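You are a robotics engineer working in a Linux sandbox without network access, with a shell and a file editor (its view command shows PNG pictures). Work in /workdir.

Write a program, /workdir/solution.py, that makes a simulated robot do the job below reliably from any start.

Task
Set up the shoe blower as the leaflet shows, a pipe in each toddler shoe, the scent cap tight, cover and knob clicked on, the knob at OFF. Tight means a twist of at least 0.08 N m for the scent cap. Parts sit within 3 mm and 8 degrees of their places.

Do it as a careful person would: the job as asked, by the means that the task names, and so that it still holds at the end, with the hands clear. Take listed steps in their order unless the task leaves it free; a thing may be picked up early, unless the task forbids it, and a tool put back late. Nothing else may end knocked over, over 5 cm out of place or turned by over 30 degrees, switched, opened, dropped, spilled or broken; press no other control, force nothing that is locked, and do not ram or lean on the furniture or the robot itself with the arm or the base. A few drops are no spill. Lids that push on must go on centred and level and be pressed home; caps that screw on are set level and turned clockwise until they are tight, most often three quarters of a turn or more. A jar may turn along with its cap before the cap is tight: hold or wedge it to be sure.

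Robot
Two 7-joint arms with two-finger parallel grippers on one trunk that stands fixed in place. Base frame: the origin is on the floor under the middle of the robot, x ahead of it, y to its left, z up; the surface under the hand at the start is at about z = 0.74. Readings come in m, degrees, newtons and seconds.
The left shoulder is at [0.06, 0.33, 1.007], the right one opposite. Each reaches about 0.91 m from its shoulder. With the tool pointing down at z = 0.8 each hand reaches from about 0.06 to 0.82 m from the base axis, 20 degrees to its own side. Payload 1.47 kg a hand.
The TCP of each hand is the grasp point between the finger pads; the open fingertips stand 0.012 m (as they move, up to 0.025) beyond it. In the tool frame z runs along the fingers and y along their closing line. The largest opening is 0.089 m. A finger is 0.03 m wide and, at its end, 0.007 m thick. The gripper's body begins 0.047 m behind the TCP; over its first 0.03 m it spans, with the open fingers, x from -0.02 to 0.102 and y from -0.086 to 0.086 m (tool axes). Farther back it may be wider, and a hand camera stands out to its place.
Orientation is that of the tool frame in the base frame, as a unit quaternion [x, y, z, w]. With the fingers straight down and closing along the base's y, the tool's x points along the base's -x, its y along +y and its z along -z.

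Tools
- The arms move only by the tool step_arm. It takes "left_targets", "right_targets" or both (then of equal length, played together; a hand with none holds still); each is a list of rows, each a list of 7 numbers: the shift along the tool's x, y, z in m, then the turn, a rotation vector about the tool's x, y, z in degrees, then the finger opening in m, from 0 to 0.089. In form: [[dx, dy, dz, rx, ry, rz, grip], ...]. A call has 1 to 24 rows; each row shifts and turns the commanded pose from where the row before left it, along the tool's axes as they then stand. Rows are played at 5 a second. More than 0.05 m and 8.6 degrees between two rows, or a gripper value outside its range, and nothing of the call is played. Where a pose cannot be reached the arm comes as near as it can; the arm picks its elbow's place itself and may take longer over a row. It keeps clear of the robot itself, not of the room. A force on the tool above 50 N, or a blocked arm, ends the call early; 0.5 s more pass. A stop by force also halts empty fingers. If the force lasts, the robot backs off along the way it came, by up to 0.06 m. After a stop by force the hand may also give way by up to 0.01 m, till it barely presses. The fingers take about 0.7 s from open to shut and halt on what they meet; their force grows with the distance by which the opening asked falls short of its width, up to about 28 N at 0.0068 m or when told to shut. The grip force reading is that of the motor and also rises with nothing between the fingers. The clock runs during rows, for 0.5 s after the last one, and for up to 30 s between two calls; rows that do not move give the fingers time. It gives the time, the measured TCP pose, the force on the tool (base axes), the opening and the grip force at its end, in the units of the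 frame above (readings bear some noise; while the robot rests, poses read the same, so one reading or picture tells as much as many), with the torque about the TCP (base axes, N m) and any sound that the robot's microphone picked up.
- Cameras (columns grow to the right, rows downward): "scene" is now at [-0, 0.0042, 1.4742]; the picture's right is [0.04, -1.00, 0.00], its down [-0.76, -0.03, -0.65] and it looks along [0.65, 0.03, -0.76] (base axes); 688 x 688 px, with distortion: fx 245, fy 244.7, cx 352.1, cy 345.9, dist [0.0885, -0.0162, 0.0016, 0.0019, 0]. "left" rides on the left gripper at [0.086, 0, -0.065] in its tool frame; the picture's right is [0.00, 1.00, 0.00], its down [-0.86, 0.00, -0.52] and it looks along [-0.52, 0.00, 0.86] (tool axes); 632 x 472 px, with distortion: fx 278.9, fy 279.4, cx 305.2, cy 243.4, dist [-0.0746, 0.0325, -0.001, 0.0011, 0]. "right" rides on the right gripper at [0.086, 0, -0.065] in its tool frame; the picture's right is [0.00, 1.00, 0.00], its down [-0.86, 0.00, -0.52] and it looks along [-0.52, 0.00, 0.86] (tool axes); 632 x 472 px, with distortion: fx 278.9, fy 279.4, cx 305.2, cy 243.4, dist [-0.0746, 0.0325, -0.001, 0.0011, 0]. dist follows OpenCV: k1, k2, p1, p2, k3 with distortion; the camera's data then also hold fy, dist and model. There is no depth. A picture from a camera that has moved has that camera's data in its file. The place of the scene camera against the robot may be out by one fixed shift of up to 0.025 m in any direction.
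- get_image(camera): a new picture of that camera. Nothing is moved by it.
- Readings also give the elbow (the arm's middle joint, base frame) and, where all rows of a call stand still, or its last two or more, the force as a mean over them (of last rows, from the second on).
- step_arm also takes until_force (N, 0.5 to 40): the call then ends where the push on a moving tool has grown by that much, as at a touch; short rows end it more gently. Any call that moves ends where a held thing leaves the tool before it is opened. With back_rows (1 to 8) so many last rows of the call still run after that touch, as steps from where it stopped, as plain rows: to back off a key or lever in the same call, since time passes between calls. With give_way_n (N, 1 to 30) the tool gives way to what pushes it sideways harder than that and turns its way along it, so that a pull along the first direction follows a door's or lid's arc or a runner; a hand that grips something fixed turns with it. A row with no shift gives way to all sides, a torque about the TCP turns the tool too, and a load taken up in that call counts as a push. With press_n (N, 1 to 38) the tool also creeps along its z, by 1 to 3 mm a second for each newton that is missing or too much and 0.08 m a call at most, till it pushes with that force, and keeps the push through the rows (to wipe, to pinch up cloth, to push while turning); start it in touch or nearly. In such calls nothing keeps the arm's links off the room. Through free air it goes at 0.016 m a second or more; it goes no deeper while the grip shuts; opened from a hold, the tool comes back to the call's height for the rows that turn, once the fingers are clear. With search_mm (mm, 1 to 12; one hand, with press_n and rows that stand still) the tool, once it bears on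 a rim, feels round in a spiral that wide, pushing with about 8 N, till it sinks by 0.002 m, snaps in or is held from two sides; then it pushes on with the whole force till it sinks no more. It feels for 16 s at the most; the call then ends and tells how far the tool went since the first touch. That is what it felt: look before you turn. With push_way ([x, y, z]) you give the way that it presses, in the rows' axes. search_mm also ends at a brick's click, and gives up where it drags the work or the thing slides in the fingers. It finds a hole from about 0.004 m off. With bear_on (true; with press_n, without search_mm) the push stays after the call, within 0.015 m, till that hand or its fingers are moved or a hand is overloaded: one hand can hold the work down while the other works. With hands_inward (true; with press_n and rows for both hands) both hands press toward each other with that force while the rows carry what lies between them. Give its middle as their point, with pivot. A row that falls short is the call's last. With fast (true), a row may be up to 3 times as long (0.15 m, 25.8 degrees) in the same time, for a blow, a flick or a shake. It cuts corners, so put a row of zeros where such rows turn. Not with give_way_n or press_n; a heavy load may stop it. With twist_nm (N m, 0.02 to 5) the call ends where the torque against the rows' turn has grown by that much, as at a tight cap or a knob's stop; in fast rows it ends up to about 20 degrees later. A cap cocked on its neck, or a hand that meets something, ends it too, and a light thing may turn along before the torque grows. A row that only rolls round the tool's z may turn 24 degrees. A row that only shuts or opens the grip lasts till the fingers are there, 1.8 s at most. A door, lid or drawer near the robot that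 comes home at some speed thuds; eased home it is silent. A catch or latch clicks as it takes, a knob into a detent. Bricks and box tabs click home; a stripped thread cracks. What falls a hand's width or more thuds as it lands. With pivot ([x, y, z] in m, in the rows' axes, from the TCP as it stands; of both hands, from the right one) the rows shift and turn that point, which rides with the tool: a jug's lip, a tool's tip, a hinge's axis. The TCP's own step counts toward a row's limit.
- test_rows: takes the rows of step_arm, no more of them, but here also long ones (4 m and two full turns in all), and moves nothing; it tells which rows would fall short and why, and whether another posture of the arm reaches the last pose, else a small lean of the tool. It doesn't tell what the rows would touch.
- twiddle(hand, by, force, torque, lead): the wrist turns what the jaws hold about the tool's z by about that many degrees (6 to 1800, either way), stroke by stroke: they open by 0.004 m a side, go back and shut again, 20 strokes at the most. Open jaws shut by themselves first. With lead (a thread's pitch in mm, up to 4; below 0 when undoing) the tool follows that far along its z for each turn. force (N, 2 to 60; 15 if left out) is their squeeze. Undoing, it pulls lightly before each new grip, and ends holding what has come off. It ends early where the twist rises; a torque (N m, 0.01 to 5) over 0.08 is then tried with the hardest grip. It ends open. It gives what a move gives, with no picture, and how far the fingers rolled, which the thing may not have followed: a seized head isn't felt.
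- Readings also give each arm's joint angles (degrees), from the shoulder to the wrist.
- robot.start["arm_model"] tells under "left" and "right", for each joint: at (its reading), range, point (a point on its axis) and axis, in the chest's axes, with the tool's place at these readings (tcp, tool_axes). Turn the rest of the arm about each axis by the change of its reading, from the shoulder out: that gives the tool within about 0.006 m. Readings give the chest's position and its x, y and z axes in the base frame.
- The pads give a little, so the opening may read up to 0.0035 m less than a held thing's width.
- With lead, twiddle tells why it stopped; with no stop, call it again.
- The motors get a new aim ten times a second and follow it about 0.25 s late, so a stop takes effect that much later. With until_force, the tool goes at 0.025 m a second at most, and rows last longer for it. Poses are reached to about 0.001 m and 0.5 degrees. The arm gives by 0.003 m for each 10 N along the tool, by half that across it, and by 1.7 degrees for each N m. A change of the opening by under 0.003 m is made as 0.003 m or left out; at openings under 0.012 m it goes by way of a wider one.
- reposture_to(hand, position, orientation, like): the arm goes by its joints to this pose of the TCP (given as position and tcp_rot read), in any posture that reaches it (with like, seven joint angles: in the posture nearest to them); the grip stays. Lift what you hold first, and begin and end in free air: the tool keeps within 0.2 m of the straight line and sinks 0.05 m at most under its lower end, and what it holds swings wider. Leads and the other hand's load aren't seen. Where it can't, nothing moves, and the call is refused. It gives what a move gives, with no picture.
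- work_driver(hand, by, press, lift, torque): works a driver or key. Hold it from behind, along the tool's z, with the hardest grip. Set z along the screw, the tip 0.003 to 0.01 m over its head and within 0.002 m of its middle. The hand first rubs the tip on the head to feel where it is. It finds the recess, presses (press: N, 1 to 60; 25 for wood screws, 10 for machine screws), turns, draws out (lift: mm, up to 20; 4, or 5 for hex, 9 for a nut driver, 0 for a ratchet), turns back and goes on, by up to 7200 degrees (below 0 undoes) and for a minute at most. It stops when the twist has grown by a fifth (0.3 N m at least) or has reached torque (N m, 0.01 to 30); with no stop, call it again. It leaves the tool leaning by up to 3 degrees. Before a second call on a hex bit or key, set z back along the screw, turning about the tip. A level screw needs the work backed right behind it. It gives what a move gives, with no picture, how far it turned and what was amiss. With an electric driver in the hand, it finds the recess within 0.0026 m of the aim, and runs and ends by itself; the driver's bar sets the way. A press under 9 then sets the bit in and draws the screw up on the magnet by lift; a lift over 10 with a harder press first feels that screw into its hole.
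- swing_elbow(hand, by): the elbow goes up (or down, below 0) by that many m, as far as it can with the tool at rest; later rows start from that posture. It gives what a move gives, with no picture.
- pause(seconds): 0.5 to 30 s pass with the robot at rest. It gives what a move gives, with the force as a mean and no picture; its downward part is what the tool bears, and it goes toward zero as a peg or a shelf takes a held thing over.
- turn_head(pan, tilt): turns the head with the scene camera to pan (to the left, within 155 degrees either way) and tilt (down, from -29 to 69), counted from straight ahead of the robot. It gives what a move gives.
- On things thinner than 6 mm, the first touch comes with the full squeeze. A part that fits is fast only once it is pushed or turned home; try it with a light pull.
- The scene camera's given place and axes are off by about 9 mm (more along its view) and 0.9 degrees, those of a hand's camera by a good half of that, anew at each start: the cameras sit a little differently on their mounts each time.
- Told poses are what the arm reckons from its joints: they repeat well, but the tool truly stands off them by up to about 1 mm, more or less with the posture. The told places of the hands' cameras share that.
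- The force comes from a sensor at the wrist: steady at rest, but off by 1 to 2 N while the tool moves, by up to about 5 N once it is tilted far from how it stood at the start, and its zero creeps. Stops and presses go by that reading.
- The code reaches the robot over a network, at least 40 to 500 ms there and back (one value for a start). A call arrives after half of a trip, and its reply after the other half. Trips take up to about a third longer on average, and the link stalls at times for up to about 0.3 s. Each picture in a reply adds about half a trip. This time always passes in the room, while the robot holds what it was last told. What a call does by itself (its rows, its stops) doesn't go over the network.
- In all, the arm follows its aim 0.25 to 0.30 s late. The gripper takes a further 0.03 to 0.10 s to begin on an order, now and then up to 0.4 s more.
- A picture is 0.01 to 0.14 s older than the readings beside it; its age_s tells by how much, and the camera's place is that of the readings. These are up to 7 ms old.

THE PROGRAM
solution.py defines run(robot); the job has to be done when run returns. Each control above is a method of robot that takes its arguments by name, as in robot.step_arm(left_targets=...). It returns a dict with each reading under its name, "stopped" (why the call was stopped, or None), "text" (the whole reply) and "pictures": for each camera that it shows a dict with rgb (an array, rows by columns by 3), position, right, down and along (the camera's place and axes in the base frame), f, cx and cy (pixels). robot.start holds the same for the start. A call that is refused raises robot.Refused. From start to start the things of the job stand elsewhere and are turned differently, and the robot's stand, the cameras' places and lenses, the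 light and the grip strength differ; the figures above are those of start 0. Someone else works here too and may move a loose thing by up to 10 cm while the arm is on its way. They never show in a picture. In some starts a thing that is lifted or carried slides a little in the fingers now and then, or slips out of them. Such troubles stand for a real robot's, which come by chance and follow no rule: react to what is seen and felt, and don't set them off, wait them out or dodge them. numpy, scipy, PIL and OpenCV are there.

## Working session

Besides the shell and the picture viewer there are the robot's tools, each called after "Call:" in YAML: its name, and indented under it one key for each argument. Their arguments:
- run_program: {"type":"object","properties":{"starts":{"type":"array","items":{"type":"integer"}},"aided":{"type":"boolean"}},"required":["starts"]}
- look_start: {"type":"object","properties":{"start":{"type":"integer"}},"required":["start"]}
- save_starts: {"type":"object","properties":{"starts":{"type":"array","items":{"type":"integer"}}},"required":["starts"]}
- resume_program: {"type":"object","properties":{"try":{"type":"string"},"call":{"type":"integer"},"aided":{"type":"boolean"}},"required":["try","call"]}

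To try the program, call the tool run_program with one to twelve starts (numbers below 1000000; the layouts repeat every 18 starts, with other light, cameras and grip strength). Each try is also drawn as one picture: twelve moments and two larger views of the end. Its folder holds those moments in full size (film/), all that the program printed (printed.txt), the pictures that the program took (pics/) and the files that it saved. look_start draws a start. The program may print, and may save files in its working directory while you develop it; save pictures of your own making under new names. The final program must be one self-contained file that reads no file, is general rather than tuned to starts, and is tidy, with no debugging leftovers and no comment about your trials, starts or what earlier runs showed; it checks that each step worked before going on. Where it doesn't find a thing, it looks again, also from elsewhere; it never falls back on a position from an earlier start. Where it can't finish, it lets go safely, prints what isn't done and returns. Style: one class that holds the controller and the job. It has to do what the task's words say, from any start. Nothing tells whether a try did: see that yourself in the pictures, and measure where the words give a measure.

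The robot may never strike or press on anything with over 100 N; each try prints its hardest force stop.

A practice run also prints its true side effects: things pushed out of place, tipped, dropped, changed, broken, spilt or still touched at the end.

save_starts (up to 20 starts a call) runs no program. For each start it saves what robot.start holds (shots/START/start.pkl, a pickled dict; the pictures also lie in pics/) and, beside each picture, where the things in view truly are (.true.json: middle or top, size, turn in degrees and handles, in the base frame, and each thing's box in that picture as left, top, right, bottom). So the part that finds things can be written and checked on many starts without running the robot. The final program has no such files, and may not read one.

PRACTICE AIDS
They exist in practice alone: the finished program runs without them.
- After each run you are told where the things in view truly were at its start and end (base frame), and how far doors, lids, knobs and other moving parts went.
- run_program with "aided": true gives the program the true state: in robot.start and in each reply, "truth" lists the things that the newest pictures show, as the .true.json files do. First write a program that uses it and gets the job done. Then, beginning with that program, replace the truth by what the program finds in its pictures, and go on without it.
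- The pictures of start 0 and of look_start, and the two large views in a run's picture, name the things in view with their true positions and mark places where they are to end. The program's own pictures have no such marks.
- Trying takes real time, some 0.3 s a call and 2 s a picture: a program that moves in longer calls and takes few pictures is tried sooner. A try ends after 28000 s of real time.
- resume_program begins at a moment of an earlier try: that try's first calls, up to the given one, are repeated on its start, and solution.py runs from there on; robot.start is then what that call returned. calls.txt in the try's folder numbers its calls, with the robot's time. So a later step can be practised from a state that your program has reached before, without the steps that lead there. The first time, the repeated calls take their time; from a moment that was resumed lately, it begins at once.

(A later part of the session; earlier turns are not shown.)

```bash
cd /workdir; sed -n 1,520p dev/p6_job.py
```

```text
# ---------------------------------------------------------------- the job

CAMERA_AT, CAMERA_ALONG = np.array([0.086, 0.0, -0.0645]), np.array([-0.5165, 0.0, 0.8563])
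CRUISE = TABLE + 0.105
PARKING = {hand: hand_at((0.38, 0.42 * SIDE[hand], 1.03), 180) for hand in HANDS}
# Camera places (x, y, height, heading, pitch) and the zones that they show, all counted from the blower.
SURVEY = {"left": ((-0.21, 0.02, 0.25, 0, 12), (-0.31, 0.22, 0.32, 35, 0), (-0.06, 0.17, 0.29, 85, 0), (-0.10, 0.44, 0.32, -65, 0)),
          "right": ((-0.21, -0.16, 0.25, 55, 12), (-0.33, -0.34, 0.32, -20, 0), (-0.12, -0.17, 0.28, -85, 0), (-0.06, -0.56, 0.29, 80, 0))}
ZONES, ZONE_SIZE = np.array([(-0.02, 0.39, 0.0), (-0.12, -0.38, 0.0)]), np.array([0.34, 0.22, 0.0])
NEAR = np.array([1.5 * MM, 1.5 * MM, 0.8 * MM, 0.025, 0.025, 0.04])
STEADY = np.array([MM, MM, MM, 0.002, 0.002, 0.002])
HELD = np.array([0.8 * MM, 0.4 * MM, 0.8 * MM, 0.01, 0.025, 0.015])
SLIPPED = np.array([6 * MM, 0.8 * MM, 6 * MM, 0.02, 0.2, 0.03])


def make_seat(kind, at, z, depth=0.0, snug=0.0, turn=0.0, settling=np.eye(4)):
    """A part's place on the blower: how deep it goes in, how much of that takes a push, and how it moves after that."""
    local = shift(np.multiply((*at, z), MM)) @ spin(2, turn)
    return Record(kind=kind, local=local, rest=local @ settling, depth=depth * MM, snug=snug * MM, flaw=0.0, part=None, done=False)


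def leaflet_order():
    droop = shift(0, 0, -0.05) @ spin(1, -5.5) @ shift(0, 0, 0.05)
    return [make_seat(CARTRIDGE, NECK, 66.5, 25, 19), make_seat(FILTER, SLOT, 67.4, 27, 19), make_seat(KNOB, SHAFT, 55.2, 10.5, 2),
            make_seat(CAP, NECK, 82, 3.7, settling=shift(0, 0, -6 * MM)), make_seat(COVER, SLOT, 79.5, 7, 3),
            *[make_seat(RISER, (0, y), 70, 19.7) for y in SPIGOTS],
            *[make_seat(RED_SHOE if y > 0 else BLUE_SHOE, (SHOE_X, y), 6, turn=180) for y in sorted(SPIGOTS, key=abs, reverse=True)],
            *[make_seat(PIPE, (0, y), 120, 16.5, settling=droop) for y in SPIGOTS]]


class ShoeBlowerJob:
    """Moves the arms, keeps track of the things and sets the blower up. A step that goes wrong raises RuntimeError."""

    def __init__(self, robot):
        self.robot, self.state = robot, robot.start
        self.grip = dict.fromkeys(HANDS, OPEN)
        self.errors = {camera: np.zeros(10) for camera in ("scene", *HANDS)}
        self.white = dict.fromkeys(self.errors, (200, 197, 180))
        self.seats, self.things, self.views = leaflet_order(), [], []
        self.blower = self.load = self.last_seen = None
        self.busy = set(HANDS)

    # ------------------------------------------------------------ moving

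    def tool(self, hand):
        return pose_of(self.state[hand + "_position"], Rotation.from_quat(self.state[hand + "_tcp_rot"]).as_matrix())

    def force(self, hand):
        return np.array(self.state[hand + "_wrist_force"])

    def scene(self, but=None):
        return scene_of([thing for thing in self.things if thing is not but and not (self.load and thing is self.load.thing)])

    def step(self, hand, changes, **options):
        """Plays changes of the tool's pose, and tells why they were stopped, if they were."""
        turns = Rotation.from_matrix(changes[:, :3, :3]).as_rotvec(degrees=True)
        rows = np.c_[changes[:, :3, 3], turns, np.full(len(changes), self.grip[hand])].tolist()
        for first in range(0, len(rows), 24):
            try:
                self.state = self.robot.step_arm(**{hand + "_targets": rows[first:first + 24]}, **options)
            except self.robot.Refused as refusal:
                raise RuntimeError(f"a move was refused ({refusal})") from refusal
            self.check_load()
            if self.state["stopped"]:
                break
        return self.state["stopped"]

    def stay(self, hand, rows, **options):
        return self.step(hand, shift(np.zeros((rows, 3))), **options)

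    def set_grip(self, hand, opening):
        if self.grip[hand] != opening:
            self.grip[hand] = opening
            self.stay(hand, 1)

    def check_load(self):
        if self.load and self.state[self.load.hand + "_gripper_width"] < 0.5 * self.load.grasp.width:
            self.last_seen = self.tool(self.load.hand)[:3, 3]
            self.forget(self.load.thing)
            self.load = None
            raise RuntimeError("it slipped out of the fingers")

    def glide(self, hand, goal, stride=0.035, touch=None):
        """Moves in a straight line; with touch, only until the tool feels so many newtons. Tells whether it did."""
        start = self.tool(hand)
        distance, angle = gap(start, goal)
        poses = np.array([blend(start, goal, share) for share in np.linspace(0, 1, int(max(distance / stride, angle / 7)) + 2)])
        stopped = self.step(hand, inverse(poses[:-1]) @ poses[1:], **({"until_force": touch} if touch else {}))
        if stopped and not touch:
            raise RuntimeError(stopped)
        return bool(stopped)

    def settle(self, hand, goal):
        """Moves in a straight line and makes up for what the arm falls short by."""
        for _ in range(3):
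            distance, angle = gap(self.tool(hand), goal)
            if distance < 0.4 * MM and angle < 0.4:
                return
            self.glide(hand, goal)
        if gap(self.tool(hand), goal)[0] > 2.5 * MM:
            raise RuntimeError("the arm doesn't get there")

    def press(self, hand, newtons, rows=6, **options):
        down = (-UP @ self.tool(hand)[:3, :3]).tolist()
        return self.stay(hand, rows, press_n=newtons, push_way=down, **(options or {"give_way_n": 1}))

    def ease(self, hand, idle):
        """Takes back a push until the force reads as it did in free air."""
        for _ in range(4):
            push = self.force(hand) - idle
            if np.linalg.norm(push) < 2:
                return
            if push[2] > 8:
                self.press(hand, push[2] / 3)
            else:
                self.step(hand, shift([np.clip(push, -8, 8) @ self.tool(hand)[:3, :3] * 0.7 * MM]))

    def load_points(self):
        return apply(self.load.hold, self.load.thing.kind.mesh.skin[::12]) if self.load else np.zeros((0, 3))

    def aloft(self, hand, pose):
        """The pose raised until the fingers and their load pass over loose things, as far as the arm reaches."""
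        lowest = apply(pose, np.r_[self.load_points(), [[0, 0, 0.025]]])[:, 2].min()
        poses = shift(np.outer(np.linspace(max(CRUISE - lowest, 0), 0, 6), UP)) @ pose
        return poses[np.argmax(np.isfinite(postures(hand, poses)[1].min(1)))]

    def travel(self, hand, goal):
        """Brings a hand to a pose from above, with the other hand out of its way."""
        for other in self.busy - {hand}:
            self.park(other)
        self.busy.add(hand)
        top = self.aloft(hand, goal)
        self.swing(hand, top)
        return top

    def park(self, hand):
        self.swing(hand, PARKING[hand])
        self.busy.discard(hand)

    def swing(self, hand, goal):
        """Rises, then goes by the joints along a path that is free."""
        rise = self.aloft(hand, self.tool(hand))
        if gap(rise, self.tool(hand))[0] > 5 * MM:
            self.glide(hand, rise)
        scene, (joints, strain) = self.scene(), postures(hand, goal, 2.0)
        strain = strain + np.abs(joints - self.state[hand + "_joint angles"]).sum(1) / 300
        strain[np.isfinite(strain)] += 10 * (arm_clearance(forward(hand, joints[np.isfinite(strain)])[1], scene) < 0.012)
        opening = np.clip(self.state[hand + "_gripper_width"], 0, OPEN)
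        for index, detour in product([index for index in np.argsort(strain)[:12:4] if np.isfinite(strain[index])], DETOURS):
            path = joint_path(hand, np.array(self.state[hand + "_joint angles"]), joints[index], *detour)
            if is_free(hand, path, opening, self.load_points(), scene) and self.follow(hand, path[1:], goal):
                return
        raise RuntimeError("no free way was found")

    def follow(self, hand, path, goal):
        """Goes through postures, the last of which reaches the goal; tells whether the robot accepted them."""
        for joints, pose in zip(path, [*forward(hand, path)[0][:-1], goal]):
            try:
                self.state = self.robot.reposture_to(hand=hand, position=pose[:3, 3].tolist(), like=joints.tolist(),
                                                     orientation=Rotation.from_matrix(pose[:3, :3]).as_quat().tolist())
            except self.robot.Refused:
                return False
            self.check_load()
            if self.state["stopped"]:
                raise RuntimeError(self.state["stopped"])
        return True

    # ------------------------------------------------------------ looking

    def view_of(self, camera, picture):
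        hand, view = camera if camera in HANDS else HANDS[0], make_view(picture)
        view.tool, view.opening = self.tool(hand), self.state[hand + "_gripper_width"]
        return settle_view(view, self.errors[camera], self.white[camera])

    def snap(self, camera):
        self.state = self.robot.pause(seconds=0.5)
        self.check_load()
        return self.view_of(camera, self.robot.get_image(camera=camera)["pictures"][camera])

    def snap_from(self, hand, pose):
        if gap(self.travel(hand, pose), pose)[0] > MM:
            self.glide(hand, pose)
        return self.snap(hand)

    def look(self, point, earlier, distance):
        """A picture of a point from a side that the earlier ones don't show, or None if the hands can't get one."""
        heading, pitch = np.array(list(product(range(0, 360, 20), (-12, 0, 14)))).T
        tools = hand_at(point, heading, pitch) @ shift(-CAMERA_AT - distance * CAMERA_ALONG)
        scene, ways = self.scene(), -tools[:, :3, :3] @ CAMERA_ALONG
        sight = scene.tree.query(point + ways[:, None] * np.arange(0.04, distance, 0.008)[:, None], distance_upper_bound=0.04)[0]
        cost = 2 * np.exp(-np.square(sight / 0.012)).sum(1) + (pitch < 0)
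        for view in earlier:
            cost += 8 * np.exp(-np.sum((ways - unit(view.pose[:3, 3] - point)) ** 2, 1) / 0.6) * shows(view, point)
        cost = cost + [efforts(tools, self.grip[hand], scene, TABLE + 0.07, [hand])[0] + 2 * (hand not in self.busy)
                       + gap(tools, self.tool(hand))[1] / 120 for hand in HANDS]
        for side, index in zip(*np.unravel_index(np.argsort(cost, None)[:4], cost.shape)):
            if np.isfinite(cost[side, index]):
                with suppress(RuntimeError):
                    return self.snap_from(HANDS[side], tools[index])
        return None

    def screens(self, but=None):
        return screens_of([thing for thing in self.things if thing is not but])

    def anchor(self, view, point, screens):
        """Makes up for a posture's own small error by the blower's edges around a point, and returns the change."""
        seen = fit(around(BLOWER.mesh, apply(inverse(self.blower.pose), point[None]), 0.09), self.blower.pose, [view], screens,
                   STEADY, (3.0, 1.5, 1.0))
        change = self.blower.pose @ inverse(seen)
        view.pose, view.tool, view.hand = change @ view.pose, change @ view.tool, apply(change, view.hand)
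        return change

    def blower_views(self):
        """Ever more pictures that may show the blower."""
        for camera, picture in self.robot.start["pictures"].items():
            if camera in HANDS:
                yield self.view_of(camera, picture)
        for hand in HANDS:
            self.park(hand)
        yield self.snap("scene")
        for hand, heading in product(HANDS, (0, 35, -35)):
            with suppress(RuntimeError):
                yield self.snap_from(hand, hand_at((0.42, 0.18 * SIDE[hand], 1.08), heading))

    def find_blower(self):
        for view in self.blower_views():
            match, pose = spot_blower(view)
            if match > 0.45:
                self.blower = Record(kind=BLOWER, pose=pose)
                self.things.append(self.blower)
                return
        raise RuntimeError("the blower wasn't found")

    def survey(self):
        """Looks at the blower and at both sides of it, which also calibrates the hands' cameras."""
        poses = []
        for hand, places in SURVEY.items():
            views, errors, pose = [], self.errors[hand], None
            for *position, heading, pitch in places:
                with suppress(RuntimeError):
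                    views.append(self.snap_from(hand, self.blower.pose @ hand_at(position, heading, pitch) @ shift(-CAMERA_AT)))
                    if pose is None:
                        match, pose = spot_blower(views[0])
                        pose = pose if match > 0.35 else self.blower.pose
                    errors, pose = calibrate(views, errors, pose, (12, 8, 5.5, 4, 2.5, 1.5))
                    self.white[hand] = deck_colour(views, pose)
                    views = [settle_view(view, errors, self.white[hand]) for view in views]
            if len(views) < 2:
                raise RuntimeError(f"the {hand} hand can't get a look at the blower")
            self.errors[hand], pose = calibrate(views, errors, pose, (2.5, 1.5, 1, 1))
            self.views += [settle_view(view, self.errors[hand], self.white[hand]) for view in views]
            poses.append(pose)
        self.blower.pose = blend(*poses, 0.5)
        for seat in self.seats:
            seat.pose = self.blower.pose @ seat.local
        for kind in PARTS:
            self.find(kind, apply(self.blower.pose, ZONES), ZONE_SIZE, 0.07)
        self.things += spot_tray(self.views, self.things)
        for kind in PARTS:
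            alike = self.all_of(kind) or [thing for thing in self.things if thing.kind.name not in ("red shoe", "blue shoe")] or [self.blower]
            self.search(kind, np.median([thing.pose[:3, 3] for thing in alike], 0))

    def all_of(self, kind):
        return [thing for thing in self.things if thing.kind is kind]

    def find(self, kind, spots, size, height):
        """Adds the missing things of a kind that the fresh pictures show around these spots."""
        missing, found = kind.count - len(self.all_of(kind)), []
        for spot in spots:
            views = [view for view in self.views if shows(view, spot)][-6:]
            if len(views) > 1 and missing:
                found += seek(kind, views, spot - size, spot + size + height * UP, self.things, missing)
        self.things += sorted(found, key=lambda thing: -thing.score)[:missing]

    def search(self, kind, near):
        """Looks until all things of a kind are known: first around a point, then all over the table."""
        near = np.r_[near[:2], TABLE]
        spots = sorted(lattice((0.33, 0.57, 0.8), np.arange(-0.48, 0.6, 0.26), [TABLE]), key=lambda spot: np.linalg.norm(spot - near))
        for spot, looks in ((near, 6), *((spot, 3) for spot in spots)):
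            for _ in range(looks):
                if len(self.all_of(kind)) == kind.count:
                    return
                view = self.look(spot + 0.02 * UP, self.views, 0.29)
                self.views = self.views[-9:] + [view] * (view is not None)
                if sum(shows(view, spot) for view in self.views) > 2:
                    self.find(kind, [spot], np.array([0.2, 0.2, 0]), 0.12)
        if len(self.all_of(kind)) < kind.count:
            raise RuntimeError(f"a {kind.name} wasn't found")

    def forget(self, thing):
        self.things, self.views = [other for other in self.things if other is not thing], []
        for seat in self.seats:
            if seat.part is thing:
                seat.part, seat.done = None, False

    def best_fit(self, thing, views, doubts, axes=np.eye(3)):
        """A thing's pose in fresh pictures and its score; a wider doubt has to explain them clearly better."""
        mesh, screens, best = thing.kind.mesh, self.screens(thing), (0.0, thing.pose)
        for doubt, blurs in zip(doubts, ((4.0, 2.0, 1.2), (14.0, 9.0, 5.0, 3.0, 1.5, 1.2))):
            pose = fit(mesh, thing.pose, views, screens, doubt, blurs, axes)
            score = agreement(mesh, pose, views, screens)
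            if score > 1.12 * best[0]:
                best = (score, pose)
        return best

    def relocate(self, thing, views, doubts):
        """Fits a thing anew; one that the pictures don't bear out is forgotten."""
        score, thing.pose = self.best_fit(thing, views, doubts)
        if score < 0.6 * thing.kind.least:
            self.last_seen = thing.pose[:3, 3]
            self.forget(thing)
            raise RuntimeError("it isn't where it was")

    # ------------------------------------------------------------ carrying

    def stations(self, thing):
        """Poses in which a part can be set down for a new grasp."""
        scene, front = self.scene(thing), apply(self.blower.pose, np.array([[-0.3, 0.0, 0.0]]))[0] * (1, 0, 1)
        spots = front + lattice((0, -0.04, -0.08), np.arange(-0.2, 0.21, 0.04), [0])
        room = np.minimum(scene.tree.query(spots)[0], np.linalg.norm(thing.kind.hull, axis=1).max() / 2 + 0.05)
        poses = [shift(spots[np.argmax(room - 0.1 * np.linalg.norm(spots - front, axis=1))]) @ stance for stance in thing.kind.stances]
        stations = [Record(pose=pose, depth=0.0, snug=0.0, flaw=0.0) for pose in poses]
        if thing.kind is PIPE:
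            stations += [Record(pose=seat.pose @ spin(2, turn), depth=seat.depth, snug=0.0, flaw=0.0)
                         for seat in self.seats if seat.kind is PIPE and not seat.done for turn in (0, 45, -45, 90, -90)]
        skin = thing.kind.mesh.skin[::4]
        skin = skin[skin[:, 0] < -0.03] if thing.kind is PIPE else skin
        return [station for station in stations if scene.tree.query(apply(station.pose, skin), distance_upper_bound=0.01)[0].min() > 3 * MM]

    def goals(self, seat):
        """The seat; the cover may also be laid on leaning away from the leaflet."""
        lean = shift(0, 0, -0.0145) @ spin(1, -3.5) @ shift(0, 0, 0.0145)
        return [seat] + [Record(**{**vars(seat), "pose": seat.pose @ lean, "flaw": 1.0})] * (seat.kind is COVER)

    def plan(self, seat):
        taken = [other.part for other in self.seats if other.done]
        parts = [seat.part] if seat.part else [thing for thing in self.all_of(seat.kind) if not any(thing is part for part in taken)]
        carry = min((first_carry(part, self.goals(seat), self.stations(part), self.scene(part)) for part in parts), key=lambda carry: carry.cost)
        if not np.isfinite(carry.cost):
            raise RuntimeError("no grasp brings it to its place")
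        return carry

    def reach_for(self, carry):
        """Brings the open fingers round a part, fitting it anew on the way."""
        hand, thing, grasp = carry.hand, carry.thing, carry.grasp
        thing.pose, views = carry.start, []
        self.travel(hand, thing.pose @ grasp.pose @ shift(0, 0, -STAND_OFF))
        self.set_grip(hand, grasp.opening)
        for back in (STAND_OFF, 0.035, None):
            views = views[-1:] + [self.snap(hand)]
            self.relocate(thing, views, (NEAR, SLID))
            distance, angle = gap(thing.pose, carry.start)
            if distance > 5 * MM or angle > 8:
                self.views = []
                raise RuntimeError("it has moved")
            if back:
                self.settle(hand, thing.pose @ grasp.pose @ shift(0, 0, -back))
        self.views, aim, idle = [], thing.pose @ grasp.pose, self.force(hand)
        if self.glide(hand, aim, 4 * MM, touch=4):
            self.ease(hand, idle)
            if gap(self.tool(hand), aim)[0] > 4 * MM:
                self.withdraw(hand)
                raise RuntimeError("the fingers met something")

    def take(self, carry):
        """Shuts the fingers on a part."""
        hand, thing, grasp = carry.hand, carry.thing, carry.grasp
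        self.set_grip(hand, 0.0)
        self.stay(hand, 1)
        if abs(self.state[hand + "_gripper_width"] - grasp.width + MM) > 3.5 * MM + 0.1 * grasp.width:
            self.set_grip(hand, grasp.opening)
            self.withdraw(hand)
            raise RuntimeError("the fingers didn't close on it as they should")
        self.load = Record(hand=hand, thing=thing, grasp=grasp, hold=inverse(self.tool(hand)) @ thing.pose, start=thing.pose)

    def lift(self):
        """Lifts the held part; one that stands in a seat is set straight first."""
        load = self.load
        for seat in self.seats:
            if seat.kind is PIPE is load.thing.kind and gap(seat.pose, load.start)[0] < 0.012:
                self.glide(load.hand, seat.pose @ spin(2, yaw_of(inverse(seat.pose) @ load.start)) @ inverse(load.hold))
        self.glide(load.hand, shift(0, 0, 0.025) @ self.tool(load.hand), 6 * MM)
        self.glide(load.hand, shift(0, 0, 0.035) @ self.tool(load.hand))

    def take_aim(self, place):
        """Sees how the part lies in the fingers; returns the change from the arm's own reckoning to the blower's."""
        load = self.load
        view, thing = self.snap(load.hand), load.thing
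        thing.pose = view.tool @ load.hold
        score, thing.pose = self.best_fit(thing, [view], (HELD, SLIPPED), view.tool[:3, :3])
        if thing.kind is KNOB:
            thing.pose = turned_to_marks(KNOB, thing.pose, [view])
        load.hold = inverse(view.tool) @ thing.pose
        return self.anchor(view, place.pose[:3, 3], self.screens(self.blower)) if hasattr(place, "kind") or place.depth else np.eye(4)

    def easiest_end(self, places):
        """The place, and the part's pose there, that suits the present hold best."""
        load = self.load
        ends = np.array([place.pose for place in places])[:, None] @ load.thing.kind.twins
        effort = efforts(np.concatenate(ends) @ inverse(load.hold), load.grasp.opening, self.scene(), hands=[load.hand])[0]
        if not np.isfinite(effort.min()):
            raise RuntimeError("it can't be put down as it is held")
        place, twin = np.unravel_index(effort.argmin(), ends.shape[:2])
        return places[place], ends[place, twin]

    def hover(self, place, end):
        """Brings the held part just above a place, and returns the tool's pose that puts it there."""
        load = self.load
        for _ in range(3):
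            planned = end @ inverse(load.hold)
            self.travel(load.hand, shift(0, 0, HOVER) @ planned)
            aim = planned
            for height in (HOVER, place.depth + 5 * MM):
                self.settle(load.hand, shift(0, 0, height) @ aim)
                aim = inverse(self.take_aim(place)) @ end @ inverse(load.hold)
                distance, angle = gap(end @ inverse(load.hold), planned)
                if distance > 4 * MM or angle > 5:
                    break
            else:
                self.settle(load.hand, shift(0, 0, place.depth + 3 * MM) @ aim)
                return aim
            place, end = self.easiest_end([place])
        raise RuntimeError("it keeps sliding in the fingers")

    def put(self, place, end):
        """Sets the held part down or into a seat; the fingers stay shut."""
        hand = self.load.hand
        aim = self.hover(place, end)
        idle = self.force(hand)
        self.glide(hand, shift(0, 0, -5 * MM) @ aim, 2 * MM, touch=2.5)
        if place.depth:
            self.press(hand, 3)
            rim = aim[2, 3] + (place.depth + place.snug) / 2
            if self.tool(hand)[2, 3] > rim:
                self.press(hand, 8, search_mm=5)
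                self.press(hand, 4)
            if self.tool(hand)[2, 3] > rim:
                self.ease(hand, idle)
                raise RuntimeError("it doesn't go in")
            self.push(hand, aim[2, 3], 36 if place.snug else 10)
        self.ease(hand, idle)
        self.load.thing.pose = self.tool(hand) @ self.load.hold

    def push(self, hand, level, most):
        """Pushes down ever harder until the tool has come to a level and sinks no more."""
        for newtons in np.minimum((7, 12, 18, 24, 30, 34, 36, 36), most):
            before = self.tool(hand)[2, 3]
            self.press(hand, float(newtons))
            height = self.tool(hand)[2, 3]
            if before - height < 0.3 * MM and (newtons == most or height < level + 0.5 * MM and newtons >= most / 2):
                return

    def release(self):
        load, self.load = self.load, None
        self.set_grip(load.hand, load.grasp.opening)
        return load

    def withdraw(self, hand):
        self.glide(hand, self.tool(hand) @ shift(0, 0, -STAND_OFF), 0.02)

    def let_go(self):
        """Sets a held part down on the table, as well as its hold allows."""
        if self.load:
            hand, thing = self.load.hand, self.load.thing
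            with suppress(RuntimeError):
                self.glide(hand, shift(0, 0, 0.03) @ self.tool(hand), 0.01)
                origin = Record(pose=self.load.start, depth=0.0, snug=0.0)
                self.put(*self.easiest_end([station for station in self.stations(thing) if not station.depth] or [origin]))
                self.withdraw(self.release().hand)
        if self.load:
            with suppress(RuntimeError):
                spot = self.stations(thing)[0].pose[:3, 3] if self.stations(thing) else self.load.start[:3, 3]
                self.travel(hand, pose_of(spot + 0.12 * UP, self.tool(hand)[:3, :3]))
            with suppress(RuntimeError):
                self.glide(hand, pose_of(np.r_[self.tool(hand)[:2, 3], TABLE], self.tool(hand)[:3, :3]), 4 * MM, touch=3)
                thing.pose = self.tool(hand) @ self.load.hold
                self.withdraw(self.release().hand)

    # ------------------------------------------------------------ finishing a part

    def cap_strokes(self, cap, hand=None, grasp=None):
        """The longest clockwise stroke on the cap: a carry whose start is the stroke's, with its angle."""
        effort, best = grasp_efforts(CAP, cap.pose, self.scene(cap)), None
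        for side, twin, index in np.argwhere(effort < 5):
            if hand and (HANDS[side], twin) != (hand, 0) or grasp and CAP.grasps[index] is not grasp:
                continue
            ahead = effort[side, (twin - np.arange(9)) % len(CAP.twins), index]
            steps = int(np.argmax(np.r_[ahead >= 5, True])) - 1
            cost = ahead[:steps + 1].mean() + CAP.grasps[index].flaw - steps
            if steps and (best is None or cost < best.cost):
                best = Record(cost=cost, thing=cap, hand=HANDS[side], grasp=CAP.grasps[index], start=cap.pose @ CAP.twins[twin], angle=15 * steps)
        return best

    def turn(self, hand, seat, angle, **options):
        """Turns the tool clockwise about a seat's axis, and tells why it was stopped, if it was."""
        tool, count = self.tool(hand), int(np.ceil(abs(angle) / 5))
        row = twist(np.r_[0, 0, 0, -UP @ tool[:3, :3] * np.radians(angle) / count])
        return self.step(hand, np.tile(row, (count, 1, 1)), pivot=apply(inverse(tool), seat.pose[None, :3, 3])[0].tolist(), **options)

    def twist_cap(self, seat, angle):
        """Turns the held cap under a light push; tells whether it has become tight."""
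        hand, idle = self.load.hand, self.load.idle
        self.press(hand, 4)
        stopped = self.turn(hand, seat, angle, press_n=4, push_way=(-UP @ self.tool(hand)[:3, :3]).tolist(), twist_nm=0.3)
        self.ease(hand, idle)
        seat.part.pose = pose_of(np.r_[seat.pose[:2, 3], (self.tool(hand) @ self.load.hold)[2, 3]], seat.part.pose[:3, :3])
        return "torque" in (stopped or "")

    def screw(self, seat):
        """Turns the cap stroke by stroke until it stops at the start of a fresh stroke too."""
        cap, stops = seat.part, 0
        stroke = self.cap_strokes(cap)
        if stroke is None:
            raise RuntimeError("no hand can turn it")
        hand = stroke.hand
        self.reach_for(stroke)
        for _ in range(int(900 / stroke.angle) + 3):
            idle = self.force(hand)
```

```bash
cd /workdir; sed -n 520,660p dev/p6_job.py; cat dev/dbg.py
```

```text
            idle = self.force(hand)
            self.take(stroke)
            self.load.idle, first = idle, self.tool(hand)
            tight = self.twist_cap(seat, stroke.angle)
            turned = gap(first, self.tool(hand))[1]
            self.release()
            stops = stops + 1 if tight and turned < 20 else int(tight)
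            if stops > 1:
                break
            self.turn(hand, seat, -turned)
            self.settle(hand, cap.pose @ stroke.grasp.pose)
        self.withdraw(hand)
        cap.tight = stops > 1

    def push_home(self, seat):
        """Presses a part that stands too high with the shut finger tips."""
        part = seat.part
        top = np.r_[seat.pose[:2, 3], apply(part.pose, part.kind.hull)[:, 2].max() + 2 * MM]
        heading, pitch = np.array(list(product(range(0, 360, 15), (-25, -12, 0, 12, 25)))).T
        tools = hand_at(top, heading, pitch) @ shift(0, 0, -reach_of(0.0))
        effort = efforts(tools, 0.0, self.scene(part)) + (pitch / 15) ** 2
        if not np.isfinite(effort.min()):
            raise RuntimeError("no hand can press it")
        side, index = np.unravel_index(effort.argmin(), effort.shape)
        hand = HANDS[side]
        self.travel(hand, shift(0, 0, HOVER) @ tools[index])
        self.set_grip(hand, 0.0)
        self.settle(hand, shift(0, 0, 8 * MM) @ tools[index])
        idle = self.force(hand)
        self.glide(hand, shift(0, 0, -0.01) @ tools[index], 2 * MM, touch=2.5)
        self.push(hand, -np.inf, 36 if seat.snug else 10)
        self.ease(hand, idle)
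        self.glide(hand, shift(0, 0, HOVER) @ self.tool(hand))
        self.set_grip(hand, OPEN / 2)
        return hand

    def examine(self, seat, views):
        """Sees from two sides how a part sits in its seat."""
        part, point = seat.part, apply(seat.part.pose, seat.kind.mesh.skin).mean(0)
        while len(views) < 2:
            views.append(self.look(point, views, 0.22))
            if views[-1] is None:
                raise RuntimeError("it can't be seen")
        for view in views:
            self.anchor(view, seat.pose[:3, 3], self.screens(self.blower))
        self.relocate(part, views, (NEAR * (1, 1, 3, 2, 2, 1), LOOSE))
        if seat.kind is KNOB:
            part.pose = turned_to_marks(KNOB, part.pose, views)

    def misfit(self, seat):
        """How far a seat's part stands off sideways, upward and in angle."""
        rests = self.blower.pose @ seat.rest @ seat.kind.twins
        distance, angle = gap(rests, seat.part.pose)
        offset = seat.part.pose[:3, 3] - rests[0, :3, 3]
        lean = min(tilt_of(seat.part.pose), 180 - tilt_of(seat.part.pose))
        return np.linalg.norm(offset[:2]), offset[2], lean if len(seat.kind.twins) > 8 and angle.min() < 90 else angle.min()

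    def is_in(self, seat):
        if seat.part is None or not seat.depth:
            return False
        sideways, height, angle = self.misfit(seat)
        return sideways < 5 * MM and angle < 8 and height < max(seat.depth, 8 * MM)

    def is_home(self, seat):
        sideways, height, angle = self.misfit(seat)
        play = 4 * MM if seat.kind is PIPE else 2 * MM
        return sideways < play and height < 1.5 * MM and angle < 5 and (seat.kind is not CAP or getattr(seat.part, "tight", False))

    # ------------------------------------------------------------ the order of work

    def carry(self, seat):
        """Carries a part one stage toward its seat; returns the hand if it has arrived."""
        carry = self.plan(seat)
        seat.part = carry.thing
        try:
            self.reach_for(carry)
            self.take(carry)
            self.lift()
            self.put(carry.place, carry.end)
        except RuntimeError:
            carry.grasp.flaw += 1.5
            raise
        self.withdraw(self.release().hand)
        return carry.hand if hasattr(carry.place, "kind") else None

    def advance(self, seat):
        """Does the next thing that a seat needs, and checks what came of it."""
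        self.search(seat.kind, seat.pose[:3, 3] if self.last_seen is None else self.last_seen)
        if self.is_in(seat) and seat.kind is CAP:
            self.screw(seat)
            hand = None
        elif self.is_in(seat) and self.misfit(seat)[1] >= 1.5 * MM:
            hand = self.push_home(seat)
        else:
            hand = self.carry(seat)
            if hand is None:
                return
        self.examine(seat, [self.snap(hand)] if hand else [])
        seat.done = self.is_home(seat)

    def fill(self, seat):
        for _ in range(12):
            try:
                self.advance(seat)
            except RuntimeError as trouble:
                print(f"{seat.kind.name}: {trouble}")
                self.let_go()
            if seat.done:
                return
        raise RuntimeError(f"the {seat.kind.name} didn't get to its place")

    def run(self):
        try:
            self.find_blower()
            self.survey()
            for seat in self.seats:
                self.fill(seat)
        except RuntimeError as trouble:
            print(f"Stopped: {trouble}")
        finally:
            self.let_go()
            for hand in list(self.busy):
                with suppress(RuntimeError):
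                    self.park(hand)
        missing = [seat.kind.name for seat in self.seats if not seat.done]
        print("Not done: " + ", ".join(missing) if missing else "The shoe blower is set up.")


def run(robot):
    ShoeBlowerJob(robot).run()


# ================= dev only
import os, sys, time, pickle, traceback, resource
np.set_printoptions(precision=1, suppress=True, linewidth=200, sign=' ')
TRUTH = {'pipe': ('air pipe', spin(2, 90) @ shift(.041, 0, .031)), 'riser': ('riser tube', np.eye(4)), 'cartridge': ('scent cartridge', np.eye(4)),
         'cap': ('scent cap', np.eye(4)), 'filter': ('air filter', np.eye(4)), 'cover': ('filter cover', np.eye(4)), 'knob': ('timer knob', np.eye(4)),
         'red shoe': ('red toddler shoe', shift(0, 0, -.03)), 'blue shoe': ('blue toddler shoe', shift(0, 0, -.03))}
KIND = {k.name: k for k in (*PARTS, BLOWER, TRAY)}
def V(v): return '(' + ' '.join('%.1f' % x for x in v) + ')'
def desc(T):
    z = T[:3, 2]; return 'l%d>%d h%d' % (180 - tilt_of(T), np.degrees(np.arctan2(z[1], z[0])), wrap(yaw_of(T) + 180))
class Spy:
    def __init__(s, robot, job): s.r, s.job, s.n, s.start, s.Refused, s.truth, s.pic = robot, job, 0, robot.start, robot.Refused, None, 0
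    def __getattr__(s, name):
        def call(**kw):
            try: r = getattr(s.r, name)(**kw)
            except s.Refused as e: s.job.log('    REFUSED', name, str(e)[:150]); raise
            s.n += 1
            if name == 'get_image':
                s.truth = r.get('truth'); s.pic += 1; p = dict(r['pictures'][kw['camera']]); p['truth'] = s.truth
                p['rgb'] = cv2.imencode('.png', p['rgb'])[1]; p['snap'] = s.job.snapshot(); p['camera'] = kw['camera']
                pickle.dump(p, open('p%03d.pkl' % s.pic, 'wb'))
            elif name != 'pause':
                h = kw.get('hand') or ('left' if 'left_targets' in kw else 'right')
                o = {k: v for k, v in kw.items() if k in ('press_n', 'until_force', 'search_mm', 'twist_nm')}
                stop = (r['stopped'] or '').split('): ')[-1][:45]
                print(s.n, '%.0f' % r['time_s'], name[:4], h[0], o or '', V((np.array(r[h + '_position']) - s.job.origin()) * 1000), 'F', V(r[h + '_wrist_force']), 'M', r[h + '_torque'], 'w%.1f' % (r[h + '_gripper_width'] * 1000),
                      np.round(r[h + '_joint angles']).astype(int).tolist() if name[0] == 'r' else '', stop, r.get('heard') or '', file=s.job.calls)
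                if r.get('heard') or stop and 'asked' not in stop: s.job.log('    !', name[:4], o, stop, r.get('heard') or '')
            return r
        return call
class Dbg(ShoeBlowerJob):
    def __init__(s, robot):
        s.calls = open('moves.txt', 'w', buffering=1); super().__init__(robot); s.robot = Spy(robot, s)
    def origin(s): return s.blower.pose[:3, 3] if s.blower else np.zeros(3)
    def log(s, *a): print('%4d %3d' % (s.state['time_s'], s.robot.n), *a)
    def snapshot(s):
        L = s.load
        return dict(things=[(t.kind.name, t.pose) for t in s.things], errors=dict(s.errors), white=dict(s.white), state={k: v for k, v in s.state.items() if k not in ('pictures', 'arm_model', 'text', 'truth')},
                    load=L and dict(hand=L.hand, hold=L.hold, index=[t is L.thing for t in s.things].index(True)))
    def err(s, kind, pose):
        if kind.name not in TRUTH or not s.robot.truth: return ''
        name, T = TRUTH[kind.name]; c = apply(pose, inverse(T)[None, :3, 3])[0]; K = [k for k in s.robot.truth if k['name'] == name]
        if not K: return 'T?'
        k = min(K, key=lambda k: np.linalg.norm(c - k['centre'])); t = tilt_of(pose)
        return 'T' + V((c - k['centre']) * 1000) + ' t%.0f/%d' % (min(t, 180 - t) if kind.name in ('riser', 'cartridge', 'filter') else t, k['tilt'])
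    def survey(s):
        t = time.process_time(); super().survey()
        s.log('SURVEY', s.blower.pose[:3, 3] * 1000, '%.2f' % yaw_of(s.blower.pose), 'cpu%d' % (time.process_time() - t), ' '.join('%s%d' % (k.kind.name[:3], k.score * 100) for k in s.things[1:]))
    def search(s, kind, near):
        if len(s.all_of(kind)) < kind.count:
            s.log('  SEARCH', kind.name, V((near - s.origin()) * 1000)); super().search(kind, near); k = s.things[-1]
            s.log('  FOUND', V((k.pose[:3, 3] - s.origin()) * 1000), 't%d' % tilt_of(k.pose), '%.2f' % k.score, s.err(kind, k.pose), 'p%d' % s.robot.pic)
    def plan(s, seat):
        t = time.process_time(); c = super().plan(seat); g = c.grasp.pose
        s.log('PLAN', seat.kind.name, c.hand[0].upper(), '%.1f w%d' % (c.cost, c.grasp.width * 1000), V((c.start[:3, 3] - s.origin()) * 1000), desc(c.start @ g), '->',
              'seat' if hasattr(c.place, 'kind') else 'station', V((c.end[:3, 3] - s.origin()) * 1000), desc(c.end @ g), 'cpu%.0f' % (time.process_time() - t))
        return c
    def best_fit(s, thing, views, doubts, axes=np.eye(3)):
        old = thing.pose; score, pose = super().best_fit(thing, views, doubts, axes)
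        s.log('    fit', {id(HELD): 'held', id(NEAR): 'pick'}.get(id(doubts[0]), 'exam'), 'p%d %.2f' % (s.robot.pic, score), V((pose - old)[:3, 3] * 1000), '%.1f' % gap(old, pose)[1], s.err(thing.kind, pose))
        return score, pose
    def anchor(s, view, point, screens):
        c = super().anchor(view, point, screens); print('      anchor', V((apply(c, point[None])[0] - point) * 1000), file=s.calls); return c
    def hover(s, place, end):
        s.aim = super().hover(place, end); return s.aim
    def press(s, hand, newtons, rows=6, **o):
        r = super().press(hand, newtons, rows, **o)
        if 'search_mm' in o: s.log('    SPIRAL', [v for k, v in s.state.items() if 'first touch' in k])
        return r
    def put(s, place, end):
        super().put(place, end); s.log('  put', V((s.tool(s.load.hand) - s.aim)[:3, 3] * 1000), '%.1f' % gap(s.tool(s.load.hand), s.aim)[1])
    def twist_cap(s, seat, angle):
        a = s.tool(s.load.hand); r = super().twist_cap(seat, angle)
        s.log('    twist', s.load.hand[0], desc(a), '%d/%d' % (gap(a, s.tool(s.load.hand))[1], angle), 'z%.1f' % ((seat.part.pose[2, 3] - TABLE) * 1000), r); return r
    def push_home(s, seat): s.log('PUSH', seat.kind.name); return super().push_home(seat)
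    def is_home(s, seat):
        r = super().is_home(seat); a, b, c = s.misfit(seat); s.log('  HOME' if r else '  NOTHOME', seat.kind.name, '%.1f %.1f %.1f' % (a * 1000, b * 1000, c)); return r
def run(robot):
    sys.stdout = open('log.txt', 'w', buffering=1); job = Dbg(robot)
    if ONLY: job.seats = [job.seats[i] for i in ONLY]
    try: job.run()
    except Exception: traceback.print_exc(file=sys.stdout)
    job.log('END cpu %d mem %d' % (time.process_time(), resource.getrusage(resource.RUSAGE_SELF).ru_maxrss / 1024))
```

```bash
cd /workdir; cat dev/p0_head.py dev/p1_kin.py dev/p2_mesh.py
```

```text
"""Sets up the shoe blower from its leaflet with two arms and their hand cameras."""
from contextlib import suppress
from itertools import product
from types import SimpleNamespace as Record

import cv2
import numpy as np
from scipy.ndimage import gaussian_filter, maximum_filter
from scipy.optimize import linear_sum_assignment
from scipy.spatial import cKDTree
from scipy.spatial.transform import Rotation

MM = 0.001
HANDS = ("left", "right")
UP = np.array([0.0, 0.0, 1.0])
OPEN = 0.089


# ---------------------------------------------------------------- poses (4 x 4 matrices)

def spin(axis, degrees):
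    """Turn about x, y or z (axis 0, 1 or 2); an array of angles gives an array of poses."""
    angle = np.radians(degrees)
    i, j = (axis + 1) % 3, (axis + 2) % 3
    pose = np.tile(np.eye(4), np.shape(angle) + (1, 1))
    pose[..., i, i] = pose[..., j, j] = np.cos(angle)
    pose[..., j, i] = np.sin(angle)
    pose[..., i, j] = -np.sin(angle)
    return pose


def shift(*offset):
    offset = np.asarray(offset[0] if len(offset) == 1 else offset, float)
    pose = np.tile(np.eye(4), offset.shape[:-1] + (1, 1))
    pose[..., :3, 3] = offset
    return pose


def pose_of(position, rotation):
    pose = shift(position)
    pose[..., :3, :3] = rotation
    return pose


def inverse(pose):
    back = np.swapaxes(pose[..., :3, :3], -1, -2)
    return pose_of(-(back @ pose[..., :3, 3:])[..., 0], back)


def apply(pose, points):
    return points @ np.swapaxes(pose[..., :3, :3], -1, -2) + pose[..., None, :3, 3]


def twist(change):
    """The pose of a small change: three shifts and a rotation vector."""
    return pose_of(change[..., :3], Rotation.from_rotvec(change[..., 3:]).as_matrix())


def unit(vectors):
    return vectors / np.maximum(np.linalg.norm(vectors, axis=-1, keepdims=True), 1e-12)


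def wrap(degrees):
    return (degrees + 180.0) % 360.0 - 180.0


def gap(a, b):
    """Distance and angle in degrees between two poses."""
    cosine = (np.sum(a[..., :3, :3] * b[..., :3, :3], axis=(-1, -2)) - 1) / 2
    return np.linalg.norm(a[..., :3, 3] - b[..., :3, 3], axis=-1), np.degrees(np.arccos(np.clip(cosine, -1, 1)))


def blend(a, b, share):
    turn = Rotation.from_matrix(a[:3, :3].T @ b[:3, :3]).as_rotvec()
    return pose_of(a[:3, 3] + share * (b[:3, 3] - a[:3, 3]), a[:3, :3] @ Rotation.from_rotvec(share * turn).as_matrix())


def turn_onto(a, b):
    """The least rotation that takes one direction onto another."""
    axis = np.cross(a, b)
    return Rotation.from_rotvec(unit(axis) * np.arctan2(np.linalg.norm(axis), a @ b)).as_matrix()


def tilt_of(pose):
    return np.degrees(np.arccos(np.clip(pose[..., 2, 2], -1, 1)))


def yaw_of(pose):
    return np.degrees(np.arctan2(pose[..., 1, 0], pose[..., 0, 0]))


def hand_at(position, heading=0.0, pitch=0.0):
    """Tool pose with the fingers down, leaning by pitch toward heading, the camera behind them."""
    return shift(position) @ spin(2, heading) @ spin(1, 180.0 - np.asarray(pitch))


# ---------------------------------------------------------------- the arms

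SHOULDER = {"left": np.array([0.06, 0.33, 1.007]), "right": np.array([0.06, -0.33, 1.007])}
SIDE = {"left": 1.0, "right": -1.0}
UPPER_ARM = np.array([0.0525, 0.0, 0.293])
FOREARM = np.array([-0.0775, 0.0, 0.3425])
WRIST = np.array([-0.076, 0.0, 0.2468])
LOWEST = np.array([-175.0, -116.0, -175.0, -3.0, -175.0, -95.0, -175.0])
HIGHEST = np.array([175.0, 118.0, 175.0, 181.0, 175.0, 178.0, 175.0])


def forward(hand, joints):
    """Tool pose and the chain of link ends (shoulder, elbow, wrist, flange) at these joint angles."""
    q = np.moveaxis(np.asarray(joints, float), -1, 0)
    roll = -SIDE[hand] * q
    elbow = shift(SHOULDER[hand]) @ spin(2, roll[0]) @ spin(1, q[1]) @ spin(2, roll[2]) @ shift(UPPER_ARM) @ spin(1, q[3])
    wrist = elbow @ shift(FOREARM) @ spin(2, roll[4]) @ spin(1, q[5])
    tool = wrist @ shift(WRIST) @ spin(2, roll[6] + 180.0)
    chain = [np.broadcast_to(shift(SHOULDER[hand]), tool.shape), elbow, elbow @ shift(FOREARM[0], 0, 0.06), wrist,
             tool @ shift(0, 0, -WRIST[2]), tool @ shift(0, 0, -0.13)]
    return tool, np.stack([link[..., :3, 3] for link in chain], -2)


def postures(hand, tools, step=4.0):
    """All postures that reach the tool poses, sampled along the last joint, each with its strain."""
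    last = np.arange(-172.0, 172.1, step)
    frame = np.asarray(tools)[..., None, None, :, :] @ spin(2, -180.0 - last)[:, None]
    axes = frame[..., :3, :3]
    wrist = frame[..., :3, 3] - axes @ WRIST - SHOULDER[hand]
    upper, fore = np.linalg.norm(UPPER_ARM), np.linalg.norm(FOREARM)
    straight = np.arctan2(UPPER_ARM[0], UPPER_ARM[2]) - np.arctan2(FOREARM[0], FOREARM[2])
    with np.errstate(invalid="ignore"):
        q4 = straight + np.arccos((np.sum(wrist ** 2, -1) - upper ** 2 - fore ** 2) / (2 * upper * fore))
        across = UPPER_ARM[0] * np.cos(q4) - UPPER_ARM[2] * np.sin(q4) + FOREARM[0]
        along = UPPER_ARM[0] * np.sin(q4) + UPPER_ARM[2] * np.cos(q4) + FOREARM[2]
        a, b, c = np.moveaxis((wrist[..., None, :] @ axes)[..., 0, :], -1, 0)
        q6 = np.array([1.0, -1.0]) * np.arccos(along / np.hypot(a, c)) - np.arctan2(a, c)
        q5 = np.arctan2(0.0, across) - np.arctan2(b, a * np.cos(q6) + c * np.sin(q6))
        q4, q5, q6 = np.degrees(np.broadcast_arrays(q4, q5, q6))
        arm = frame @ spin(1, -q6) @ spin(2, -q5) @ spin(1, -q4)
        q1 = np.degrees(np.arctan2(arm[..., 1, 2], arm[..., 0, 2]))
        q3 = np.degrees(np.arctan2(arm[..., 2, 1], -arm[..., 2, 0]))
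        q = np.stack(np.broadcast_arrays(q1, tilt_of(arm), q3, q4, wrap(q5), wrap(q6), last[:, None]), -1)
        q[..., ::2] *= -SIDE[hand]
        elbow = arm[..., :3, :3] @ UPPER_ARM
        outward = SIDE[hand] * np.sum(unit(np.cross(UP, wrist)) * arm[..., :3, 2], -1)
        q = np.stack([q, wrap(q * (1, -1, 1, 1, 1, 1, 1) + (180, 0, 180, 0, 0, 0, 0))], -2)
        margin = np.minimum(q - LOWEST, HIGHEST - q).min(-1)
        strain = (4 * (outward[..., None] - 0.2) ** 2 + (q[..., 4] / 90) ** 2 + np.maximum(0, 1 - margin / 25) ** 2 * 2
                  + np.maximum(0, (62 - q[..., 3]) / 9) ** 2 + np.maximum(0, (25 - q[..., 5]) / 30) ** 2
                  + np.maximum(0, 1 - np.abs(q[..., 1]) / 12) ** 2 + np.maximum(0, np.abs(q[..., 0]) / 90 - 1) ** 2)
        usable = (margin > 4) & (q[..., 3] > 36) & (np.abs(q[..., 4]) < 110) & ((elbow[..., 2] > 0.02) & (outward > -0.45))[..., None]
    shape = q.shape[:-4] + (-1,)
    return q.reshape(shape + (7,)), np.where(usable, strain, np.inf).reshape(shape)

# ---------------------------------------------------------------- shapes (given in mm, kept in m)

ANY, CREAM, WHITE, BLACK, SLATE, GREY, ORANGE, GREEN, RED, BLUE, AZURE, PINK, SKY = range(13)
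# For each paint, against the blower's cream: log red/green, log blue/green, their play, the least and most log light.
PALETTE = np.array([
    (0.0, 0.0, 99.0, -9.0, 9.0), (-0.01, 0.01, 0.035, -1.0, 0.4), (-0.02, 0.03, 0.09, -0.6, 0.4), (-0.04, 0.06, 0.06, -3.0, -1.05),
    (-0.03, 0.09, 0.04, -3.0, -0.7), (-0.08, 0.1, 0.035, -1.15, -0.2), (0.29, -0.52, 0.13, -1.3, 0.3), (-0.5, -0.2, 0.12, -1.4, 0.0),
    (0.75, -0.02, 0.18, -1.1, 0.2), (-0.45, 0.5, 0.13, -1.1, 0.2), (-0.39, 0.32, 0.08, -1.0, 0.1), (0.4, 0.01, 0.13, -0.6, 0.3),
    (-0.29, 0.29, 0.08, -0.25, 0.4)], np.float32)


def spread_along(starts, ends, spacing):
    """Evenly spaced points on many segments, with the segment that each belongs to."""
    counts = np.ceil(np.linalg.norm(ends - starts, axis=1) / spacing - 1e-6).astype(int)
    owner = np.repeat(np.arange(len(counts)), counts)
    share = (np.arange(len(owner)) - np.repeat(np.cumsum(counts) - counts, counts) + 0.5) / counts[owner]
    return starts[owner] + share[:, None] * (ends - starts)[owner], owner


def loft(rings, paints, spacing=3 * MM):
    """A surface through closed rings: triangles, samples of its edges and samples of its skin."""
    rings = np.asarray(rings, float) * MM
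    ahead = np.roll(rings, -1, 1)
    a, b, c, d = rings[:-1], ahead[:-1], ahead[1:], rings[1:]
    normals = unit(np.cross(c - a, d - b) * 1e6)
    paints = np.asarray(paints)
    paints = np.broadcast_to(paints[:, None] if paints.ndim == 1 else paints, a.shape[:2])
    padded, painted = np.concatenate([normals[:1], normals, normals[-1:]]), np.pad(paints, ((1, 1), (0, 0)))
    border = np.zeros(rings.shape[:2], bool)
    border[[0, -1]] = True

    def both(around, lengthwise):
        return np.concatenate([x.reshape((-1,) + x.shape[2:]) for x in (around, lengthwise)])

    starts, ends = both(rings, d), both(ahead, a)
    sides = np.stack([both(padded[1:], normals), both(padded[:-1], np.roll(normals, 1, 1))], 1)
    coats = np.stack([both(painted[1:], paints), both(painted[:-1], np.roll(paints, 1, 1))], 1)
    sharp = (np.sum(sides[:, 0] * sides[:, 1], 1) < 0.75) | (coats[:, 0] != coats[:, 1]) | both(border, np.zeros(paints.shape, bool))
    points, edge = spread_along(starts, ends, spacing)
    length = np.linalg.norm(ends - starts, axis=1)[edge] / np.bincount(edge)[edge]

    triangles = np.concatenate([np.stack(t, 2).reshape(-1, 3, 3) for t in ((a, b, c), (a, c, d))])
    area = np.linalg.norm(np.cross(triangles[:, 1] - triangles[:, 0], triangles[:, 2] - triangles[:, 0]), axis=1) / 2
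    count = int(np.ceil(area.sum() / spacing ** 2))
    face = np.searchsorted(np.cumsum(area), (np.arange(count) + 0.5) / count * area.sum())
    u, v = np.sqrt((np.arange(count) * 0.7548777 + 0.5) % 1), (np.arange(count) * 0.5698403 + 0.5) % 1
    skin = np.einsum("kn,nkj->nj", [1 - u, u * (1 - v), u * v], triangles[face])
    quad = face % paints.size
    return Record(triangles=triangles[area > 1e-10], points=points, tangents=unit(ends - starts)[edge], sides=sides[edge],
                  coats=coats[edge], sharp=sharp[edge], length=length,
                  skin=skin, normals=normals.reshape(-1, 3)[quad], paints=paints.ravel()[quad])


def joined(*meshes):
    return Record(**{key: np.concatenate([vars(mesh)[key] for mesh in meshes]) for key in vars(meshes[0])})


def around(mesh, point, radius):
    """A mesh with only its edges near a point, and that point for its middle."""
    keep = np.linalg.norm(mesh.points - point, axis=1) < radius
    edges = {key: vars(mesh)[key][keep] for key in ("points", "tangents", "sides", "coats", "sharp", "length")}
    return Record(**edges, triangles=mesh.triangles, skin=point)


def circle(radius, z=0.0, at=(0.0, 0.0), corners=28):
    angle = np.arange(corners) * 2 * np.pi / corners
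    return np.column_stack([at[0] + radius * np.cos(angle), at[1] + radius * np.sin(angle), np.full(corners, z)])


def oblong(half_x, half_y, z, at=(0.0, 0.0)):
    return [[at[0] + i * half_x, at[1] + j * half_y, z] for i, j in ((1, -1), (1, 1), (-1, 1), (-1, -1))]


def lathe(profile, paints, at=(0.0, 0.0)):
    return loft([circle(radius, z, at) for radius, z in profile], paints)


def casing(profile, paints, at=(0.0, 0.0), spacing=3 * MM):
    return loft([oblong(half_x, half_y, z, at) for half_x, half_y, z in profile], paints, spacing)


def block(low, high, paint=ANY, spacing=3 * MM):
    (x, y, _), at = np.abs(np.subtract(high, low)) / 2, np.add(high, low) / 2
    return casing([(0, 0, low[2]), (x, y, low[2]), (x, y, high[2]), (0, 0, high[2])], paint, at, spacing)


def stroke(corners, z, width, paint):
    """A printed closed line."""
    corners = np.asarray(corners, float)
    normal = unit(np.roll(corners, -1, 0) - corners) @ [[0, -1], [1, 0]]
    before = np.roll(normal, 1, 0)
    mitre = (normal + before) / (1 + np.sum(normal * before, 1))[:, None] * width / 2
    return loft([np.column_stack([corners + side * mitre, np.full(len(corners), z)]) for side in (1, -1)], paint)


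def mirrored(half):
    """A smooth closed curve from points on its left half."""
    ring = np.r_[half, np.multiply(half[-2:0:-1], (1, -1, 1))][::-1]
    between = (9 * (ring + np.roll(ring, -1, 0)) - np.roll(ring, 1, 0) - np.roll(ring, -2, 0)) / 16
    return np.roll(np.stack([ring, between], 1).reshape(-1, 3), 2, 0)


def cord(path, radius, paint):
    """A thin tube along a path that runs nearly level."""
    side = unit(np.cross(UP, np.gradient(path, axis=0)))
    ring = circle(radius, corners=10)
    return loft(path[:, None] + ring[:, :1] * side[:, None] + ring[:, 1:2] * UP, paint, 4 * MM)
```

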